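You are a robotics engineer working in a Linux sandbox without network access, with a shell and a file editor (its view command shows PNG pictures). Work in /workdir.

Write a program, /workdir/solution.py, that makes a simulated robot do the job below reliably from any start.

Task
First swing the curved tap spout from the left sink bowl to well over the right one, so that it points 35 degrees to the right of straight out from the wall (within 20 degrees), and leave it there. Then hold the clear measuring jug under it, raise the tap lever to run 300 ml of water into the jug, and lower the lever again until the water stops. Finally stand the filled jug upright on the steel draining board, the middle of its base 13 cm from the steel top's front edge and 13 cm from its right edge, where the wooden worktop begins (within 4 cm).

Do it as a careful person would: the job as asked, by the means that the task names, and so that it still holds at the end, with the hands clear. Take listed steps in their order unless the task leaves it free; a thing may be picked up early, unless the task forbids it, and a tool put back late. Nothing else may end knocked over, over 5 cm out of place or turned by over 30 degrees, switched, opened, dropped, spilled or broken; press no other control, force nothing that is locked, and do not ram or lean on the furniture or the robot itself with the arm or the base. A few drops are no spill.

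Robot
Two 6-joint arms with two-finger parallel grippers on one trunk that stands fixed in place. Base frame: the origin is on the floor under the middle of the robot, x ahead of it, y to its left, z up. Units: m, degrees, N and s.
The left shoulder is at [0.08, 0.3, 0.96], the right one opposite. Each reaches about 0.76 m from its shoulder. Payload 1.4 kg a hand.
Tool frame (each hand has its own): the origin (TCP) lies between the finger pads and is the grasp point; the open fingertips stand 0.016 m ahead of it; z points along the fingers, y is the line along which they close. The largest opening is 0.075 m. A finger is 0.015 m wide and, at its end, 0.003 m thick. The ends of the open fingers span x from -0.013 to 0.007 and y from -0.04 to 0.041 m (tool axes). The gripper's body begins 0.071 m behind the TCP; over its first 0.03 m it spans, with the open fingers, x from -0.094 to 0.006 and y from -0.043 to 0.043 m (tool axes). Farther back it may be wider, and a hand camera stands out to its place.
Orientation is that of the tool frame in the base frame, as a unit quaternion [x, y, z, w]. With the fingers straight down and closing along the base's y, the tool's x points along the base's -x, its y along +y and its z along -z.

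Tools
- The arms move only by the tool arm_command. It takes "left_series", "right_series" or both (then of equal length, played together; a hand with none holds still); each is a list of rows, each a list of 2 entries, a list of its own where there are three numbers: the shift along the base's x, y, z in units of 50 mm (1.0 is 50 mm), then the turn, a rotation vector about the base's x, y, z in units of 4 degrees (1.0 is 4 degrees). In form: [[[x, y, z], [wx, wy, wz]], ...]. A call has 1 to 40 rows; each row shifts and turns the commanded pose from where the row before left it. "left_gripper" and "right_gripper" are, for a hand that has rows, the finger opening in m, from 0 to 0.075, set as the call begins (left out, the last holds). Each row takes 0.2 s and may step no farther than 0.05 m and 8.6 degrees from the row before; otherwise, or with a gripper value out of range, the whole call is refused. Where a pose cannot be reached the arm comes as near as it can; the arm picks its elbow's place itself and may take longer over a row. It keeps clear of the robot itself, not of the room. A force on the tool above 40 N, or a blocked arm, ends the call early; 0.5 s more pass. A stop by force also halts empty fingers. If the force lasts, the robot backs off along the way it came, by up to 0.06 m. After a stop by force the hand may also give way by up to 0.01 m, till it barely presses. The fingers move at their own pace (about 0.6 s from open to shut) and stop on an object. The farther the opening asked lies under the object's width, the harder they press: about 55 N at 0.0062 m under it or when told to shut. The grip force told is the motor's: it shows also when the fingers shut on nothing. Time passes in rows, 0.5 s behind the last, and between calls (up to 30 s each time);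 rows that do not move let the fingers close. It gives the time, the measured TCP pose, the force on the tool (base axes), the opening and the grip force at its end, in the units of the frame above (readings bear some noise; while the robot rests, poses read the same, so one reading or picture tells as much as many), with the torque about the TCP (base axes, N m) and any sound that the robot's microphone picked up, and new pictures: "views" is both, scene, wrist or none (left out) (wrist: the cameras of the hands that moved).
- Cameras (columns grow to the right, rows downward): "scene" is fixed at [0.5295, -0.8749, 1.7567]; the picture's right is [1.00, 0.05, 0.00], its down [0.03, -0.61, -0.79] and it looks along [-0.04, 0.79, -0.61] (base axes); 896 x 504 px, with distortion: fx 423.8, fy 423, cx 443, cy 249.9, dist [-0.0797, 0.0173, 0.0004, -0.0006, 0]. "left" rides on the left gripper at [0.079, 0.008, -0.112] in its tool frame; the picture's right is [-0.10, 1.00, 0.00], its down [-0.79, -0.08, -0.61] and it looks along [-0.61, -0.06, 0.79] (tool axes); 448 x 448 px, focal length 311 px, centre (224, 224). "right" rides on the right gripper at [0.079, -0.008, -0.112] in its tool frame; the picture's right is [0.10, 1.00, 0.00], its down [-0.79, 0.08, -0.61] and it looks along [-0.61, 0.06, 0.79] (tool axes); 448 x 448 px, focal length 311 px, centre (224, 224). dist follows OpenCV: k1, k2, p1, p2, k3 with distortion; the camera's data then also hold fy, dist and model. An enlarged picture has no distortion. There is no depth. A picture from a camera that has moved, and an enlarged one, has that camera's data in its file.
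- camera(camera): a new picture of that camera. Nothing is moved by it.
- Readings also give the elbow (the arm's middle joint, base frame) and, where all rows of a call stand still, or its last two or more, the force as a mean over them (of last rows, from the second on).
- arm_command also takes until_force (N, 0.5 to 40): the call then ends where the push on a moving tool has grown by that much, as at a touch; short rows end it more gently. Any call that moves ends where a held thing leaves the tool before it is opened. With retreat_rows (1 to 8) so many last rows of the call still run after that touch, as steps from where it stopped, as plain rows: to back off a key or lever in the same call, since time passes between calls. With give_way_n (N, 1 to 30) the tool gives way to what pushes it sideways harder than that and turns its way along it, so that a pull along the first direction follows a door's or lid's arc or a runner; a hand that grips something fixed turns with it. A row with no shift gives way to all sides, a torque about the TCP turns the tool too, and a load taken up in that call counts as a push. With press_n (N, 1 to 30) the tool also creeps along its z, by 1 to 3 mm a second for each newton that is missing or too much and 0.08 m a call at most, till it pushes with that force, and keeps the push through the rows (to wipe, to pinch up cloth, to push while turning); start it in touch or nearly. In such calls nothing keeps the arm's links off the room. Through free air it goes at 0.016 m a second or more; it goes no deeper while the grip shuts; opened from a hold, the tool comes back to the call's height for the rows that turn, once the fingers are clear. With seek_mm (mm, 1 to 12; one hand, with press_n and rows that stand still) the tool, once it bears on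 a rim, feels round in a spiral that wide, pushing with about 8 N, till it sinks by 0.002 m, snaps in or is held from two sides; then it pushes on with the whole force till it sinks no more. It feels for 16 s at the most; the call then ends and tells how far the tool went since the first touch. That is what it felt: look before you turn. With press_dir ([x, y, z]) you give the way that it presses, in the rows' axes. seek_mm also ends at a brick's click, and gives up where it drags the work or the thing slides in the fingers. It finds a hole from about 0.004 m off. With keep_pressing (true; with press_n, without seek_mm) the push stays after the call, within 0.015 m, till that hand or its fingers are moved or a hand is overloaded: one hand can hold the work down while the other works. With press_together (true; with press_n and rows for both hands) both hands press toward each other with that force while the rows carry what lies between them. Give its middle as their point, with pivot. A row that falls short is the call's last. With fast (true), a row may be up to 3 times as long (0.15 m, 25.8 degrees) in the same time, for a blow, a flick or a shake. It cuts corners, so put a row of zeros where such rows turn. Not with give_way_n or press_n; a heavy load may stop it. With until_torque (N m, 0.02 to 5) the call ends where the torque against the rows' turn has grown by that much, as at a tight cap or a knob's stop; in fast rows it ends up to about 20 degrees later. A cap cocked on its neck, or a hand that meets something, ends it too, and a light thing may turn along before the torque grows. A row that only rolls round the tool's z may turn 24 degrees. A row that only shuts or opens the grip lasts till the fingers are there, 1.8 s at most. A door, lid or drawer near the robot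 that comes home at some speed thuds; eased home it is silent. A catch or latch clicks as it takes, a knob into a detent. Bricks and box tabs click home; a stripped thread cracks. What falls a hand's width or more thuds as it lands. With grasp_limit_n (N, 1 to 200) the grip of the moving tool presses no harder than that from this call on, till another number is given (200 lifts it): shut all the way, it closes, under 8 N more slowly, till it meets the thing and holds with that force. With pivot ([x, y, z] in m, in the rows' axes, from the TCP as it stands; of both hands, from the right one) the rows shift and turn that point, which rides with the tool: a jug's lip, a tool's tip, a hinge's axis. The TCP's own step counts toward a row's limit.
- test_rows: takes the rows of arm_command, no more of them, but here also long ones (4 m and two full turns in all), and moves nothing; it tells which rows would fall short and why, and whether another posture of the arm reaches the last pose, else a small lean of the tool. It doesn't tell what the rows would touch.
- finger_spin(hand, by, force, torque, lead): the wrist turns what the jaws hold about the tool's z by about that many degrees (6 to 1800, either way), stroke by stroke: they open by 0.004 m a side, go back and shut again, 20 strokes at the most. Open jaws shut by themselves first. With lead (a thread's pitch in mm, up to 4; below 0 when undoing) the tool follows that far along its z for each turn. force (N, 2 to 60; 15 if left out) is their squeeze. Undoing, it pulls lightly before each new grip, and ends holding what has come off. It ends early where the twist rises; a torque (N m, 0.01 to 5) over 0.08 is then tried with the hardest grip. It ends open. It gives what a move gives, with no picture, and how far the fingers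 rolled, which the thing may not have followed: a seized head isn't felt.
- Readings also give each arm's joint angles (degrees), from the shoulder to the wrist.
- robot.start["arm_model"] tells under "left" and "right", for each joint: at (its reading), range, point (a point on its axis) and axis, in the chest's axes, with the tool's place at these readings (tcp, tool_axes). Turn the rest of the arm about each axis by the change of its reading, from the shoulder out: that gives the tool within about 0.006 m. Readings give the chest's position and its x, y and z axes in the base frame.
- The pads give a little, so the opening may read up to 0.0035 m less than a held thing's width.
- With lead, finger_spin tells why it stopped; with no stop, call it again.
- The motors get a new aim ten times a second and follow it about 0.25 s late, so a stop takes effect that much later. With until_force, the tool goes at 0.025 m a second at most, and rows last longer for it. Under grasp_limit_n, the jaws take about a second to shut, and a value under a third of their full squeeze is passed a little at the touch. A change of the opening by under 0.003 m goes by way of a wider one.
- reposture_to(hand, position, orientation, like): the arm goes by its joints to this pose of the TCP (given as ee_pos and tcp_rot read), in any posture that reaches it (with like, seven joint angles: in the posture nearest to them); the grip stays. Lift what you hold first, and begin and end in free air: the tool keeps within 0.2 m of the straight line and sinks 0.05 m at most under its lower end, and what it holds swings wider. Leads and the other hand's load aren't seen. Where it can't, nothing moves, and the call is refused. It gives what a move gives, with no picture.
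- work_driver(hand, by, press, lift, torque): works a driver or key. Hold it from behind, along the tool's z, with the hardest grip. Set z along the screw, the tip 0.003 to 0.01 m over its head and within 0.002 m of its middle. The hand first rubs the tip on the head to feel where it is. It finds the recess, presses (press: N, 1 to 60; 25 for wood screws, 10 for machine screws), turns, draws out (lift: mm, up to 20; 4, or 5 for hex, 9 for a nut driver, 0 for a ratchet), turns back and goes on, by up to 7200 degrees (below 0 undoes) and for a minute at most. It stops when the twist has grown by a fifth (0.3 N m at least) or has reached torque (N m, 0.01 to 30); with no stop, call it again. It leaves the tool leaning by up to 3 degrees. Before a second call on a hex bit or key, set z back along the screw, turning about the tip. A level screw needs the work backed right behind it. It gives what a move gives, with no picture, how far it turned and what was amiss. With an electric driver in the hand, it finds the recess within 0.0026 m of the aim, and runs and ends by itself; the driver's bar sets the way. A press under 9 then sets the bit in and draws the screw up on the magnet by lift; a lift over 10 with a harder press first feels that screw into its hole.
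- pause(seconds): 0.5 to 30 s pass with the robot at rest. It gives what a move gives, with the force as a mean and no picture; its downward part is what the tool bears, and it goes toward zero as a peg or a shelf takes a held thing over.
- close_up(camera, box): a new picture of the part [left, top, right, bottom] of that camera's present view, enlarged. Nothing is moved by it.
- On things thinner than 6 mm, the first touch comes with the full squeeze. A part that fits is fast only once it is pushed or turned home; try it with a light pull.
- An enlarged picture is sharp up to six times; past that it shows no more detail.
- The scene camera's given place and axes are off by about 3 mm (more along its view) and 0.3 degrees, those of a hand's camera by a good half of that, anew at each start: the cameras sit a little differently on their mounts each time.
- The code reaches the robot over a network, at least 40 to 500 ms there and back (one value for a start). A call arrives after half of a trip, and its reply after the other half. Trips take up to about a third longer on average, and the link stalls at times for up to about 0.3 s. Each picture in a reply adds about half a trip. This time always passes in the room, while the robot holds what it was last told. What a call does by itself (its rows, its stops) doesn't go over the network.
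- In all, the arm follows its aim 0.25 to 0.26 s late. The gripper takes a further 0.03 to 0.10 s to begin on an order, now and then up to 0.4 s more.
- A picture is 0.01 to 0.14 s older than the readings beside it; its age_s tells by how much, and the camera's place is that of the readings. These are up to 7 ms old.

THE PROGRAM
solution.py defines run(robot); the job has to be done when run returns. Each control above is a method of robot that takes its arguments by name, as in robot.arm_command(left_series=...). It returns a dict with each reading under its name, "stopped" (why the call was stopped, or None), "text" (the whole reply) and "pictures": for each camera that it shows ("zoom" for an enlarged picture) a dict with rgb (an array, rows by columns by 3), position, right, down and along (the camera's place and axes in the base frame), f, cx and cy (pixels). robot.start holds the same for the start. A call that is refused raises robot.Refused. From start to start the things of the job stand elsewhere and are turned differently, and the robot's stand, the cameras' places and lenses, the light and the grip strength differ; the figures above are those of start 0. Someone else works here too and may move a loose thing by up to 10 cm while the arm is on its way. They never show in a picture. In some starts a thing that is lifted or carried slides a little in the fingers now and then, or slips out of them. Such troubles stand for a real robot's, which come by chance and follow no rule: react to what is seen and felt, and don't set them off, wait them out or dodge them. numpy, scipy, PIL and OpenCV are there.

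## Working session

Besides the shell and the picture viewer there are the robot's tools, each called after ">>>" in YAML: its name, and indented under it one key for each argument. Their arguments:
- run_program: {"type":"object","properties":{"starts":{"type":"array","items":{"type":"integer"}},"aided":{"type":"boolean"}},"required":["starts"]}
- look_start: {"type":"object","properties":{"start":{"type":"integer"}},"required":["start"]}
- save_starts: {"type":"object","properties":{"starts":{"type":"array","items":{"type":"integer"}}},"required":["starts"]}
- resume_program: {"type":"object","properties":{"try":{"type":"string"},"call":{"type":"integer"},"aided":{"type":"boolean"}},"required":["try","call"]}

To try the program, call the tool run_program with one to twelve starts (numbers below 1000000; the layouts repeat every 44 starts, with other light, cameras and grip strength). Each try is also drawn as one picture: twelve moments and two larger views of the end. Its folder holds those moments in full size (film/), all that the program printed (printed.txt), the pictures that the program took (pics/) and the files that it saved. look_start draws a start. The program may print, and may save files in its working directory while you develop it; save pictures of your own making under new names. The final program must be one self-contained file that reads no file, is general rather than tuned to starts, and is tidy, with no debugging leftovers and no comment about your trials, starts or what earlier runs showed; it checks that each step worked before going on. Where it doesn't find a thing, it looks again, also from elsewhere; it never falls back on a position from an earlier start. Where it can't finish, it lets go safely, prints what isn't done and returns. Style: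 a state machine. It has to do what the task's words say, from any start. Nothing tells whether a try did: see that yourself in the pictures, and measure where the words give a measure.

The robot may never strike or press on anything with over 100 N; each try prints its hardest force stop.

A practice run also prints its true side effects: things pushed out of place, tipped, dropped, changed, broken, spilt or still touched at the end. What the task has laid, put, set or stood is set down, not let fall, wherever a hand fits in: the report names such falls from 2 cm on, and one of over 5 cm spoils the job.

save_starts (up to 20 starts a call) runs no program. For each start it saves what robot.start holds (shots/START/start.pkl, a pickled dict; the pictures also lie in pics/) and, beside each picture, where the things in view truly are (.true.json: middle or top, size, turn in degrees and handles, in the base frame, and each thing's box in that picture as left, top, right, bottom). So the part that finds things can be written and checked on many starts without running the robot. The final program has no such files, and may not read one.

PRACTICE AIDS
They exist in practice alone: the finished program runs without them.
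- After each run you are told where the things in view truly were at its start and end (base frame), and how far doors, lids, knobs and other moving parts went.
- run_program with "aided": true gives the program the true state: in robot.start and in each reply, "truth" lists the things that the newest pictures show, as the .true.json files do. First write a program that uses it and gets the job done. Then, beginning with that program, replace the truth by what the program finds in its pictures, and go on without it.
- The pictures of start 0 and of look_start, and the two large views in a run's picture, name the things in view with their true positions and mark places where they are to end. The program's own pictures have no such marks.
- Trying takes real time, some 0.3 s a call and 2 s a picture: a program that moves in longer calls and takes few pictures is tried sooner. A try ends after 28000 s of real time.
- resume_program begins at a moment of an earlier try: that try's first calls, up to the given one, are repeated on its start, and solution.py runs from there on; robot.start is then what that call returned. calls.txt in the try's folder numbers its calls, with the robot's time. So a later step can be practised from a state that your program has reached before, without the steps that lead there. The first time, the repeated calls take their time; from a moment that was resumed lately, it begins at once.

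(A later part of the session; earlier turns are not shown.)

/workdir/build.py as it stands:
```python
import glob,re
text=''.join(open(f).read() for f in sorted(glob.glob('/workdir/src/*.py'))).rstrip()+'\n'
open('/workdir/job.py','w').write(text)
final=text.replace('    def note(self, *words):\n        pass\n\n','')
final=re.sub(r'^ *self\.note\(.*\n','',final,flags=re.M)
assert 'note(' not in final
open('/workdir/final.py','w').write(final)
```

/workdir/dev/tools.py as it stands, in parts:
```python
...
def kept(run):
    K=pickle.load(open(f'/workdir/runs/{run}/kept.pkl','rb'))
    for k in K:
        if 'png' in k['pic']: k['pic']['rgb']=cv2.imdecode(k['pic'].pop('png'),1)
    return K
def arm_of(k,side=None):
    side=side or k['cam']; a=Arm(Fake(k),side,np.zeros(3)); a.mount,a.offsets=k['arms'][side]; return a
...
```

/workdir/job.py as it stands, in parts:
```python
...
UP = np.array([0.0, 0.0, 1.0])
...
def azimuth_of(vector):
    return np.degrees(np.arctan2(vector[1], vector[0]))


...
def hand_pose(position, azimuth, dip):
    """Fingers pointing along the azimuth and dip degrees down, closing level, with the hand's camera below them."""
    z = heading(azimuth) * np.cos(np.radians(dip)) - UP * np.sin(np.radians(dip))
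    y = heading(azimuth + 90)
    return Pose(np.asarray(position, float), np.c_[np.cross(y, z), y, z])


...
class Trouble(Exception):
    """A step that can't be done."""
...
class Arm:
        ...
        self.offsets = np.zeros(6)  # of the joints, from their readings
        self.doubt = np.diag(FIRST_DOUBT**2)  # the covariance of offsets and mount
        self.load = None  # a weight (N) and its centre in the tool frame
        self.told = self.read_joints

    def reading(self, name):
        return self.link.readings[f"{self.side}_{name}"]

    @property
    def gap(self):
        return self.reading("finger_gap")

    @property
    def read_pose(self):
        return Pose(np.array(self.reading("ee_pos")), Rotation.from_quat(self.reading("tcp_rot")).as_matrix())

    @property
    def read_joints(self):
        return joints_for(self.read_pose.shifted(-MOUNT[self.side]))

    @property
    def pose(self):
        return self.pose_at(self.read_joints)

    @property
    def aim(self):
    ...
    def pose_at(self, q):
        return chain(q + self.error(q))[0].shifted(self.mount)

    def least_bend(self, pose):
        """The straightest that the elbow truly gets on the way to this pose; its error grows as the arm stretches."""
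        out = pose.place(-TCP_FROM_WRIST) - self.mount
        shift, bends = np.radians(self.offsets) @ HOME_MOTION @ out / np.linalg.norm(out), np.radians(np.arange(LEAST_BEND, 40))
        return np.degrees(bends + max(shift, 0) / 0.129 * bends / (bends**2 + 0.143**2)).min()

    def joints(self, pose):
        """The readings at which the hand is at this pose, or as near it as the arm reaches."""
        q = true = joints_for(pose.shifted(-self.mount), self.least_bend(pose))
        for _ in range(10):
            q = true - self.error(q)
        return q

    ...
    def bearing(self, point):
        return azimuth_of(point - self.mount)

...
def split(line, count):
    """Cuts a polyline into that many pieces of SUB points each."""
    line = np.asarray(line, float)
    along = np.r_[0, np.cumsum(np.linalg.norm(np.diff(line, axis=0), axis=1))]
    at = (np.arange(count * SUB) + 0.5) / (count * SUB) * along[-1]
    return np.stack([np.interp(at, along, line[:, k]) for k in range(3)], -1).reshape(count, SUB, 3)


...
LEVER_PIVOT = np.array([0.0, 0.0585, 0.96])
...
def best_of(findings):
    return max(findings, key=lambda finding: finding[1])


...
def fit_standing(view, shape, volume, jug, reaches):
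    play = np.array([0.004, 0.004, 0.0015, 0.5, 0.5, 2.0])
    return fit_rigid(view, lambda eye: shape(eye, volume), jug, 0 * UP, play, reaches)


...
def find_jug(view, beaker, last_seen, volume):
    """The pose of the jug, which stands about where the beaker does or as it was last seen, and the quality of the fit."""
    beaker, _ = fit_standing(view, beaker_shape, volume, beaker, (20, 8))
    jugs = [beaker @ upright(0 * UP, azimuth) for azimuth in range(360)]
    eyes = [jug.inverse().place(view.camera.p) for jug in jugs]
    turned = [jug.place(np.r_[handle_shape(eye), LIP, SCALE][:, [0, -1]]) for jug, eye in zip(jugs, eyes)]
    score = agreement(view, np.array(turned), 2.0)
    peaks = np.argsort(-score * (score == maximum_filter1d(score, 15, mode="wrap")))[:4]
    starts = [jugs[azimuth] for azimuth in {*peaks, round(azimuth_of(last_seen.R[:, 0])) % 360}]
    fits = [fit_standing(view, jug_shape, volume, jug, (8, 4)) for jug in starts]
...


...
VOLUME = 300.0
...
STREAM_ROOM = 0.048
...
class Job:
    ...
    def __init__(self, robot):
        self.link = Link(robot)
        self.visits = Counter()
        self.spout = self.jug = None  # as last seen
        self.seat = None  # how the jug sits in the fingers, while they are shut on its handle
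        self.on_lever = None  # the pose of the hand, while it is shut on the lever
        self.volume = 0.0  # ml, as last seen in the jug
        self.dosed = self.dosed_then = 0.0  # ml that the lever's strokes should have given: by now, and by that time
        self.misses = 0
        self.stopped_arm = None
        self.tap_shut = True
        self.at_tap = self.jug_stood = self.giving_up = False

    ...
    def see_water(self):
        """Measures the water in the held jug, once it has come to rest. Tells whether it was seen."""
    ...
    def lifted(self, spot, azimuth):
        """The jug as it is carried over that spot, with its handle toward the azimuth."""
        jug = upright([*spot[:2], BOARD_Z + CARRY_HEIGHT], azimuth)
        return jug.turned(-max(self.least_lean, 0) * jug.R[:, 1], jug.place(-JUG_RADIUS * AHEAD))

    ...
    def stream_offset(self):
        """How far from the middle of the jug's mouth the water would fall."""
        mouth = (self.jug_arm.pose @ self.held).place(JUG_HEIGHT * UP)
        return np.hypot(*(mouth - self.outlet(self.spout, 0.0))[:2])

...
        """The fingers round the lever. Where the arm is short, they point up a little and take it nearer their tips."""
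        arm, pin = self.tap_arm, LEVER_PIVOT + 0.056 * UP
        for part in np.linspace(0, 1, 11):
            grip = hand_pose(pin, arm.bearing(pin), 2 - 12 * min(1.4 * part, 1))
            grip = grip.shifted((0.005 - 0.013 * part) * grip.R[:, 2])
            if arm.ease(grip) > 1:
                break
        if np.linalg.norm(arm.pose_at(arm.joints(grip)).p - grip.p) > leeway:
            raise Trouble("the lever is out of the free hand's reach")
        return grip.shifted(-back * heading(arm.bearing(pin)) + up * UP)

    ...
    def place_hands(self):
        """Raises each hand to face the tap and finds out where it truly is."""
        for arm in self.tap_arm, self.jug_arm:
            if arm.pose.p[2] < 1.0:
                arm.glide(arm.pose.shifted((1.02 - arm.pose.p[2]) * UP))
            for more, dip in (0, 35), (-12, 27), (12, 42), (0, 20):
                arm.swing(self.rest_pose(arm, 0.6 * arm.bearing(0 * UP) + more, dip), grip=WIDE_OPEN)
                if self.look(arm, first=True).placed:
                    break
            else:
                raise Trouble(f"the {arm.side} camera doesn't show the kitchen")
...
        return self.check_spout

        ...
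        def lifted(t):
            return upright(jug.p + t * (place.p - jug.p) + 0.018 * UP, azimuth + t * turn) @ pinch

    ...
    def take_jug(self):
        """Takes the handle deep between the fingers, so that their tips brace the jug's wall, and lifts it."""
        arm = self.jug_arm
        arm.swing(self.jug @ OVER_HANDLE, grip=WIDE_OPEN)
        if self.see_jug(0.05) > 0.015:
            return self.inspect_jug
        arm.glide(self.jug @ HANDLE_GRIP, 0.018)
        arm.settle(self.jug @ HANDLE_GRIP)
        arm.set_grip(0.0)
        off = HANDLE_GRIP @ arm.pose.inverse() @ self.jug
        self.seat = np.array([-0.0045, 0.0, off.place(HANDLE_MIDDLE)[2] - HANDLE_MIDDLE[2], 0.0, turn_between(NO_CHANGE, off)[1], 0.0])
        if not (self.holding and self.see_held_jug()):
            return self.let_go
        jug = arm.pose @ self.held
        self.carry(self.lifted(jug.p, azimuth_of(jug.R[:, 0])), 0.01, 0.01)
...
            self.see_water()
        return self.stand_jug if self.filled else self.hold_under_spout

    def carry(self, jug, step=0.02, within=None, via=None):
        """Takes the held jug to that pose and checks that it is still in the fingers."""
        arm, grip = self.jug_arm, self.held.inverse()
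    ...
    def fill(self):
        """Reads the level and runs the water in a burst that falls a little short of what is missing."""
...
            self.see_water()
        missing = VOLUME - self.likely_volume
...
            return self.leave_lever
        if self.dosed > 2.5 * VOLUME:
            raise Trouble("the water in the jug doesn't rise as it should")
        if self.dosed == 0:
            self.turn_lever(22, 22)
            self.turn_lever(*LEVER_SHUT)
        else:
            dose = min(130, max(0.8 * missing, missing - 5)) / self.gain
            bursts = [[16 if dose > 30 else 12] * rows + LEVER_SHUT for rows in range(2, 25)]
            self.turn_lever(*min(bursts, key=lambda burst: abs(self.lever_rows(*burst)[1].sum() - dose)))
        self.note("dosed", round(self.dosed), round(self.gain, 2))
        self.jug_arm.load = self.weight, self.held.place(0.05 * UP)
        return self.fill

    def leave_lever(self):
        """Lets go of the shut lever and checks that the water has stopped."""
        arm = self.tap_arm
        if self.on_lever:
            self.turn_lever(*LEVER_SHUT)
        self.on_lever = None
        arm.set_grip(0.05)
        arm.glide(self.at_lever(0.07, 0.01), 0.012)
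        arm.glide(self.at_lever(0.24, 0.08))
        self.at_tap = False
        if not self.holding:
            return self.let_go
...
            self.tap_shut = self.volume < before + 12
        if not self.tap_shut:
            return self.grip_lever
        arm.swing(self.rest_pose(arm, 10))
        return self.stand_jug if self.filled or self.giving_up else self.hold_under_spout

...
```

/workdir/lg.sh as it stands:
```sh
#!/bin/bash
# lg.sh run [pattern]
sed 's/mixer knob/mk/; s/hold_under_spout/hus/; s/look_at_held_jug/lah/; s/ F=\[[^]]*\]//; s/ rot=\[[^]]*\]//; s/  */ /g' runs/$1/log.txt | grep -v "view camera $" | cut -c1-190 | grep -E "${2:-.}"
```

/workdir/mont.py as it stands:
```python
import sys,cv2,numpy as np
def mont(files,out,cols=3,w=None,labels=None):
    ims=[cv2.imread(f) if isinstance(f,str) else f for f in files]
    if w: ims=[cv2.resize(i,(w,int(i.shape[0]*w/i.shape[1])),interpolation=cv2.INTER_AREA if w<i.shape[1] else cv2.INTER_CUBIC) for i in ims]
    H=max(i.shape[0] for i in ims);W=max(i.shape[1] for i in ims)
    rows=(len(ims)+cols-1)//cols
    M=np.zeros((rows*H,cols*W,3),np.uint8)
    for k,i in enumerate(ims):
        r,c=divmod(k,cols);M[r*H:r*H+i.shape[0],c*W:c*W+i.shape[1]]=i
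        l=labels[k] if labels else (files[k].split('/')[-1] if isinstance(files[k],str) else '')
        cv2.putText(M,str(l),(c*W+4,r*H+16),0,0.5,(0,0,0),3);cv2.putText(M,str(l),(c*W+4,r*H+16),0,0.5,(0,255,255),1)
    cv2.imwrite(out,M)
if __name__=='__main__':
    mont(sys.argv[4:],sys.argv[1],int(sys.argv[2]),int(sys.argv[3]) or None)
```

```bash
cd /workdir && python3 - <<'EOF'
s=open('/workdir/src/30_vision.py').read()
old="    return best_of([*fits, fit_standing(view, jug_shape, volume, last_seen, (16, 5))])\n"
assert old in s
s=s.replace(old,"""    unmoved, quality = fit_standing(view, jug_shape, volume, last_seen, (16, 5))
    return best_of([*fits, (unmoved, quality + 0.01)])
""")
open('/workdir/src/30_vision.py','w').write(s)

s=open('/workdir/src/40_job.py').read()
def rep(a,b):
    global s
    assert s.count(a)==1,(s.count(a),a)
    s=s.replace(a,b)
rep("self.at_tap = self.filled = self.jug_stood = self.giving_up = False","self.at_tap = self.jug_stood = self.giving_up = False")
rep('''    @property
    def gain(self):''','''    @property
    def filled(self):
        return self.volume > VOLUME - 18

    @property
    def level_known(self):
        return self.dosed == self.dosed_then

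    @property
    def gain(self):''')
rep('''        if self.dosed > self.dosed_then:
            self.see_water()
        self.filled = self.likely_volume > VOLUME - 7
        if self.filled or self.giving_up or not self.well_held or self.stream_offset() > STREAM_ROOM:
            return self.leave_lever
''','''        if not self.level_known:
            self.see_water()
        missing = VOLUME - self.likely_volume
        if missing < 7 or self.giving_up or not self.well_held or self.stream_offset() > STREAM_ROOM:
            return self.leave_lever
''')
rep('''            missing = VOLUME - self.likely_volume
            dose =''','''            dose =''')
rep('''        before, measured = self.volume, self.dosed == self.dosed_then
        if self.dosed and self.see_water() and measured:
            self.tap_shut = self.volume < before + 12
        self.filled = self.likely_volume > VOLUME - 18
''','''        before, was_known = self.volume, self.level_known
        if self.dosed and self.see_water() and was_known:
            self.tap_shut = self.volume < before + 12
''')
rep('''        self.carry(self.lifted(jug.p, azimuth_of(jug.R[:, 0])), 0.01, 0.01)
        return''','''        self.carry(self.lifted(jug.p, azimuth_of(jug.R[:, 0])), 0.01, 0.01)
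        if not self.level_known:
            self.see_water()
        return''')
rep('''    def at_lever(self, back=0.0, up=0.0):
''','''    def at_lever(self, back=0.0, up=0.0, leeway=0.008):
''')
rep("grip.p) > 0.008:\n            raise Trouble(\"the lever","grip.p) > leeway:\n            raise Trouble(\"the lever")
rep('''camera doesn't show the kitchen")
        return self.check_spout''','''camera doesn't show the kitchen")
        self.at_lever(leeway=0.03)  # nothing is touched if the lever is far out of reach
        return self.check_spout''')
open('/workdir/src/40_job.py','w').write(s)
EOF
python3 build.py && python3 -c "import job" && grep -n "self.filled" job.py
```

```text
1080:        self.jug_stood = self.filled and np.linalg.norm(self.jug.p - GOAL) < 0.025
1132:        return self.stand_jug if self.filled else self.hold_under_spout
1242:        return self.stand_jug if self.filled or self.giving_up else self.hold_under_spout
1274:            return self.stand_jug if self.filled or self.giving_up else self.hold_under_spout
```

>>> run_program:
  starts: [102,43,45,50,56,65,67,71]
  aided: true

```text
start 102: the program ran to its end; ended at 209 s after 76 calls; force stops 0; side effects: none; picture: runs/040_start102/film.png
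truly, at the start (base frame, m): tap spout middle [0.753, 0.164, 1.173], turned to -45.0 degrees (shut 35.0, open -45.0); measuring jug middle [0.579, -0.37, 0.969], turned 144.0 degrees; steel draining board top [0.515, -0.37, 0.897], turned -90.0 degrees; power button middle [0.331, -0.564, 0.79], slid to -0.0 (shut 0.0, open 0.002)
truly, at the end (base frame, m): tap spout middle [0.747, 0.099, 1.173], turned to 33.8 degrees (shut 35.0, open -45.0); measuring jug middle [0.426, -0.412, 0.969], turned 139.0 degrees; steel draining board top [0.515, -0.37, 0.897], turned -90.0 degrees
truly, parts that move: tap spout turns from 35 (shut) to -45 (open) degrees: -45 at the start, -45 to 33.8 on the way, 33.8 at the end; power button slides from 0 (shut) to 2 (open) mm: -0 at the start, -0 to -0 on the way, -0 at the end; tap lever turns from 0 (shut) to 32 (open) degrees: 0 at the start, 0 to 18.4 on the way, -0 at the end; tap mixer knob turns from 0 (shut) to 60 (open) degrees: 0 at the start, -1.7 to 0 on the way, -1 at the end
Done: the jug holds 294 ml.

start 43: the program ran to its end; ended at 22 s after 6 calls; force stops 0; side effects: none; picture: runs/040_start43/film.png
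truly, at the start (base frame, m): tap spout middle [0.753, -0.136, 1.173], turned to -45.0 degrees (shut 35.0, open -45.0); measuring jug middle [0.573, -0.588, 0.969], turned -174.0 degrees; steel draining board top [0.515, -0.67, 0.897], turned -90.0 degrees; sink plug middle [0.52, 0.59, 0.915], turned -90.0 degrees; tap mixer knob middle [0.79, -0.107, 0.96], turned to 0.0 degrees (shut 0.0, open 60.0); tap lever middle [0.79, -0.113, 1.007], turned to 0.0 degrees (shut 0.0, open 32.0); dish soap bottle middle [0.863, -0.236, 0.987], turned -43.0 degrees; sponge cloth middle [0.797, -0.571, 0.899]; bottle cap middle [0.863, -0.236, 1.07], turned -43.0 degrees; right sink door middle [0.344, -0.445, 0.503], turned to 0.0 degrees (shut 0.0, open 105.0); dish soap bottle middle [0.895, -0.176, 0.984], turned -52.0 degrees; scouring sponge middle [0.857, -0.547, 0.924]
truly, at the end (base frame, m): tap spout middle [0.753, -0.136, 1.173], turned to -45.0 degrees (shut 35.0, open -45.0); measuring jug middle [0.573, -0.588, 0.969], turned -174.0 degrees; steel draining board top [0.515, -0.67, 0.897], turned -90.0 degrees; wire drying rack middle [0.675, 0.353, 0.907], turned -90.0 degrees
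truly, parts that move: tap spout turns from 35 (shut) to -45 (open) degrees: -45 at the start, -45 to -45 on the way, -45 at the end; tap mixer knob turns from 0 (shut) to 60 (open) degrees: 0 at the start, 0 to 0 on the way, 0 at the end; tap lever turns from 0 (shut) to 32 (open) degrees: 0 at the start, 0 to 0 on the way, 0 at the end; right sink door turns from 0 (shut) to 105 (open) degrees: 0 at the start, 0 to 0 on the way, 0 at the end
Can't go on: the lever is out of the free hand's reach.
Not done: swinging the spout over the right bowl; running 300 ml into the jug (it holds 0 ml); standing the jug at its place on the board.

start 45: the program ran to its end; ended at 221 s after 83 calls; force stops 0; side effects: none; picture: runs/040_start45/film.png
truly, at the start (base frame, m): tap spout middle [0.753, 0.364, 1.173], turned to -45.0 degrees (shut 35.0, open -45.0); measuring jug middle [0.469, -0.202, 0.969], turned 77.0 degrees; power button middle [0.331, -0.363, 0.79], slid to -0.0 (shut 0.0, open 0.002)
truly, at the end (base frame, m): tap spout middle [0.747, 0.299, 1.173], turned to 33.4 degrees (shut 35.0, open -45.0); measuring jug middle [0.421, -0.218, 0.969], turned 168.0 degrees; steel draining board top [0.515, -0.17, 0.897], turned -90.0 degrees; tap lever middle [0.79, 0.387, 1.007], turned to 0.0 degrees (shut 0.0, open 32.0); tap mixer knob middle [0.79, 0.393, 0.96], turned to 0.0 degrees (shut 0.0, open 60.0); bottle cap middle [0.863, 0.264, 1.07], turned -43.0 degrees; bottle cap middle [0.895, 0.324, 1.064], turned -52.0 degrees; dish soap bottle middle [0.863, 0.264, 0.987], turned -43.0 degrees
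truly, parts that move: tap spout turns from 35 (shut) to -45 (open) degrees: -45 at the start, -45 to 33.4 on the way, 33.4 at the end; power button slides from 0 (shut) to 2 (open) mm: -0 at the start, -0 to -0 on the way, -0 at the end; tap lever turns from 0 (shut) to 32 (open) degrees: 0 at the start, 0 to 0 on the way, 0 at the end; tap mixer knob turns from 0 (shut) to 60 (open) degrees: 0 at the start, 0 to 0 on the way, 0 at the end
Can't go on: the lever is out of the free hand's reach.
Not done: running 300 ml into the jug (it holds 0 ml); standing the jug at its place on the board.

start 50: the program ran to its end; ended at 217 s after 77 calls; force stops 0; side effects: none; picture: runs/040_start50/film.png
truly, at the start (base frame, m): tap spout middle [0.753, 0.164, 1.173], turned to -45.0 degrees (shut 35.0, open -45.0); measuring jug middle [0.531, -0.336, 0.969], turned -167.0 degrees; steel draining board top [0.515, -0.37, 0.897], turned -90.0 degrees; power button middle [0.331, -0.564, 0.79], slid to -0.0 (shut 0.0, open 0.002); tap mixer knob middle [0.79, 0.193, 0.96], turned to 0.0 degrees (shut 0.0, open 60.0); tap lever middle [0.79, 0.187, 1.007], turned to 0.0 degrees (shut 0.0, open 32.0); wire drying rack middle [0.675, 0.653, 0.907], turned -90.0 degrees; dish soap bottle middle [0.895, 0.124, 0.984], turned -52.0 degrees; dish soap bottle middle [0.863, 0.064, 0.987], turned -43.0 degrees
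truly, at the end (base frame, m): tap spout middle [0.747, 0.098, 1.173], turned to 34.3 degrees (shut 35.0, open -45.0); measuring jug middle [0.426, -0.413, 0.969], turned 141.0 degrees; steel draining board top [0.515, -0.37, 0.897], turned -90.0 degrees
truly, parts that move: tap spout turns from 35 (shut) to -45 (open) degrees: -45 at the start, -45 to 34.3 on the way, 34.3 at the end; power button slides from 0 (shut) to 2 (open) mm: -0 at the start, -0 to -0 on the way, -0 at the end; tap mixer knob turns from 0 (shut) to 60 (open) degrees: 0 at the start, -1.6 to 0 on the way, -1.4 at the end; tap lever turns from 0 (shut) to 32 (open) degrees: 0 at the start, 0 to 18.4 on the way, -0 at the end
Done: the jug holds 293 ml.

start 56: the program ran to its end; ended at 249 s after 93 calls; force stops 0; side effects: none; picture: runs/040_start56/film.png
truly, at the start (base frame, m): tap spout middle [0.753, 0.364, 1.173], turned to -45.0 degrees (shut 35.0, open -45.0); measuring jug middle [0.378, -0.171, 0.971], turned 99.0 degrees; steel draining board top [0.515, -0.17, 0.897], turned -90.0 degrees; power button middle [0.331, -0.363, 0.79], slid to -0.0 (shut 0.0, open 0.002); tumbler middle [0.52, -0.61, 0.946], turned -90.0 degrees
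truly, at the end (base frame, m): tap spout middle [0.748, 0.298, 1.173], turned to 35.1 degrees (shut 35.0, open -45.0); measuring jug middle [0.422, -0.218, 0.969], turned 171.0 degrees; steel draining board top [0.515, -0.17, 0.897], turned -90.0 degrees; tap lever middle [0.791, 0.387, 1.007], turned to -0.0 degrees (shut 0.0, open 32.0)
truly, parts that move: tap spout turns from 35 (shut) to -45 (open) degrees: -45 at the start, -45 to 35.1 on the way, 35.1 at the end; power button slides from 0 (shut) to 2 (open) mm: -0 at the start, -0 to -0 on the way, -0 at the end; tap lever turns from 0 (shut) to 32 (open) degrees: 0 at the start, 0 to 18.3 on the way, -0 at the end; tap mixer knob turns from 0 (shut) to 60 (open) degrees: 0 at the start, -1.2 to 0.2 on the way, -0.9 at the end
Done: the jug holds 302 ml.

start 65: the program ran to its end; ended at 282 s after 107 calls; force stops 0; side effects: none; picture: runs/040_start65/film.png
truly, at the start (base frame, m): tap spout middle [0.753, 0.164, 1.173], turned to -45.0 degrees (shut 35.0, open -45.0); measuring jug middle [0.613, -0.486, 0.971], turned -8.0 degrees; steel draining board top [0.515, -0.37, 0.897], turned -90.0 degrees; power button middle [0.331, -0.564, 0.79], slid to -0.0 (shut 0.0, open 0.002)
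truly, at the end (base frame, m): tap spout middle [0.747, 0.098, 1.173], turned to 34.7 degrees (shut 35.0, open -45.0); measuring jug middle [0.423, -0.411, 0.969], turned 141.0 degrees; steel draining board top [0.515, -0.37, 0.897], turned -90.0 degrees
truly, parts that move: tap spout turns from 35 (shut) to -45 (open) degrees: -45 at the start, -45 to 34.7 on the way, 34.7 at the end; power button slides from 0 (shut) to 2 (open) mm: -0 at the start, -0 to -0 on the way, -0 at the end; tap lever turns from 0 (shut) to 32 (open) degrees: 0 at the start, 0 to 18.9 on the way, -0 at the end; tap mixer knob turns from 0 (shut) to 60 (open) degrees: 0 at the start, -1.4 to 0 on the way, -1 at the end; soap pump slides from 0 (shut) to 16 (open) mm: -0 at the start, -0 to -0 on the way, -0 at the end
Done: the jug holds 299 ml.

start 67: the program ran to its end; ended at 258 s after 94 calls; force stops 0; side effects: none; picture: runs/040_start67/film.png
truly, at the start (base frame, m): tap spout middle [0.753, 0.364, 1.173], turned to -45.0 degrees (shut 35.0, open -45.0); measuring jug middle [0.572, -0.264, 0.969], turned -95.0 degrees; steel draining board top [0.515, -0.17, 0.897], turned -90.0 degrees; power button middle [0.331, -0.363, 0.79], slid to -0.0 (shut 0.0, open 0.002)
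truly, at the end (base frame, m): tap spout middle [0.747, 0.299, 1.173], turned to 33.9 degrees (shut 35.0, open -45.0); measuring jug middle [0.422, -0.215, 0.969], turned 171.0 degrees; steel draining board top [0.515, -0.17, 0.897], turned -90.0 degrees; tap lever middle [0.791, 0.387, 1.007], turned to -0.0 degrees (shut 0.0, open 32.0)
truly, parts that move: tap spout turns from 35 (shut) to -45 (open) degrees: -45 at the start, -45 to 33.9 on the way, 33.9 at the end; power button slides from 0 (shut) to 2 (open) mm: -0 at the start, -0 to -0 on the way, -0 at the end; tap lever turns from 0 (shut) to 32 (open) degrees: 0 at the start, 0 to 19.1 on the way, -0 at the end; tap mixer knob turns from 0 (shut) to 60 (open) degrees: 0 at the start, -1.4 to 0 on the way, -1.2 at the end
Done: the jug holds 300 ml.

start 71: the program ran to its end; ended at 286 s after 107 calls; force stops 0; side effects: none; picture: runs/040_start71/film.png
truly, at the start (base frame, m): tap spout middle [0.753, 0.364, 1.173], turned to -45.0 degrees (shut 35.0, open -45.0); measuring jug middle [0.48, -0.192, 0.969], turned 77.0 degrees; steel draining board top [0.515, -0.17, 0.897], turned -90.0 degrees; power button middle [0.331, -0.363, 0.79], slid to -0.0 (shut 0.0, open 0.002); tumbler middle [0.52, -0.61, 0.946], turned -90.0 degrees; mug middle [0.48, -0.77, 0.947], turned 150.0 degrees
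truly, at the end (base frame, m): tap spout middle [0.747, 0.298, 1.173], turned to 34.4 degrees (shut 35.0, open -45.0); measuring jug middle [0.421, -0.222, 0.969], turned 169.0 degrees; steel draining board top [0.515, -0.17, 0.897], turned -90.0 degrees; tap lever middle [0.79, 0.387, 1.007], turned to -0.0 degrees (shut 0.0, open 32.0)
truly, parts that move: tap spout turns from 35 (shut) to -45 (open) degrees: -45 at the start, -45 to 34.4 on the way, 34.4 at the end; power button slides from 0 (shut) to 2 (open) mm: -0 at the start, -0 to -0 on the way, -0 at the end; tap lever turns from 0 (shut) to 32 (open) degrees: 0 at the start, 0 to 18.8 on the way, -0 at the end; tap mixer knob turns from 0 (shut) to 60 (open) degrees: 0 at the start, -0.5 to 0 on the way, -0.5 at the end
Done: the jug holds 297 ml.
```

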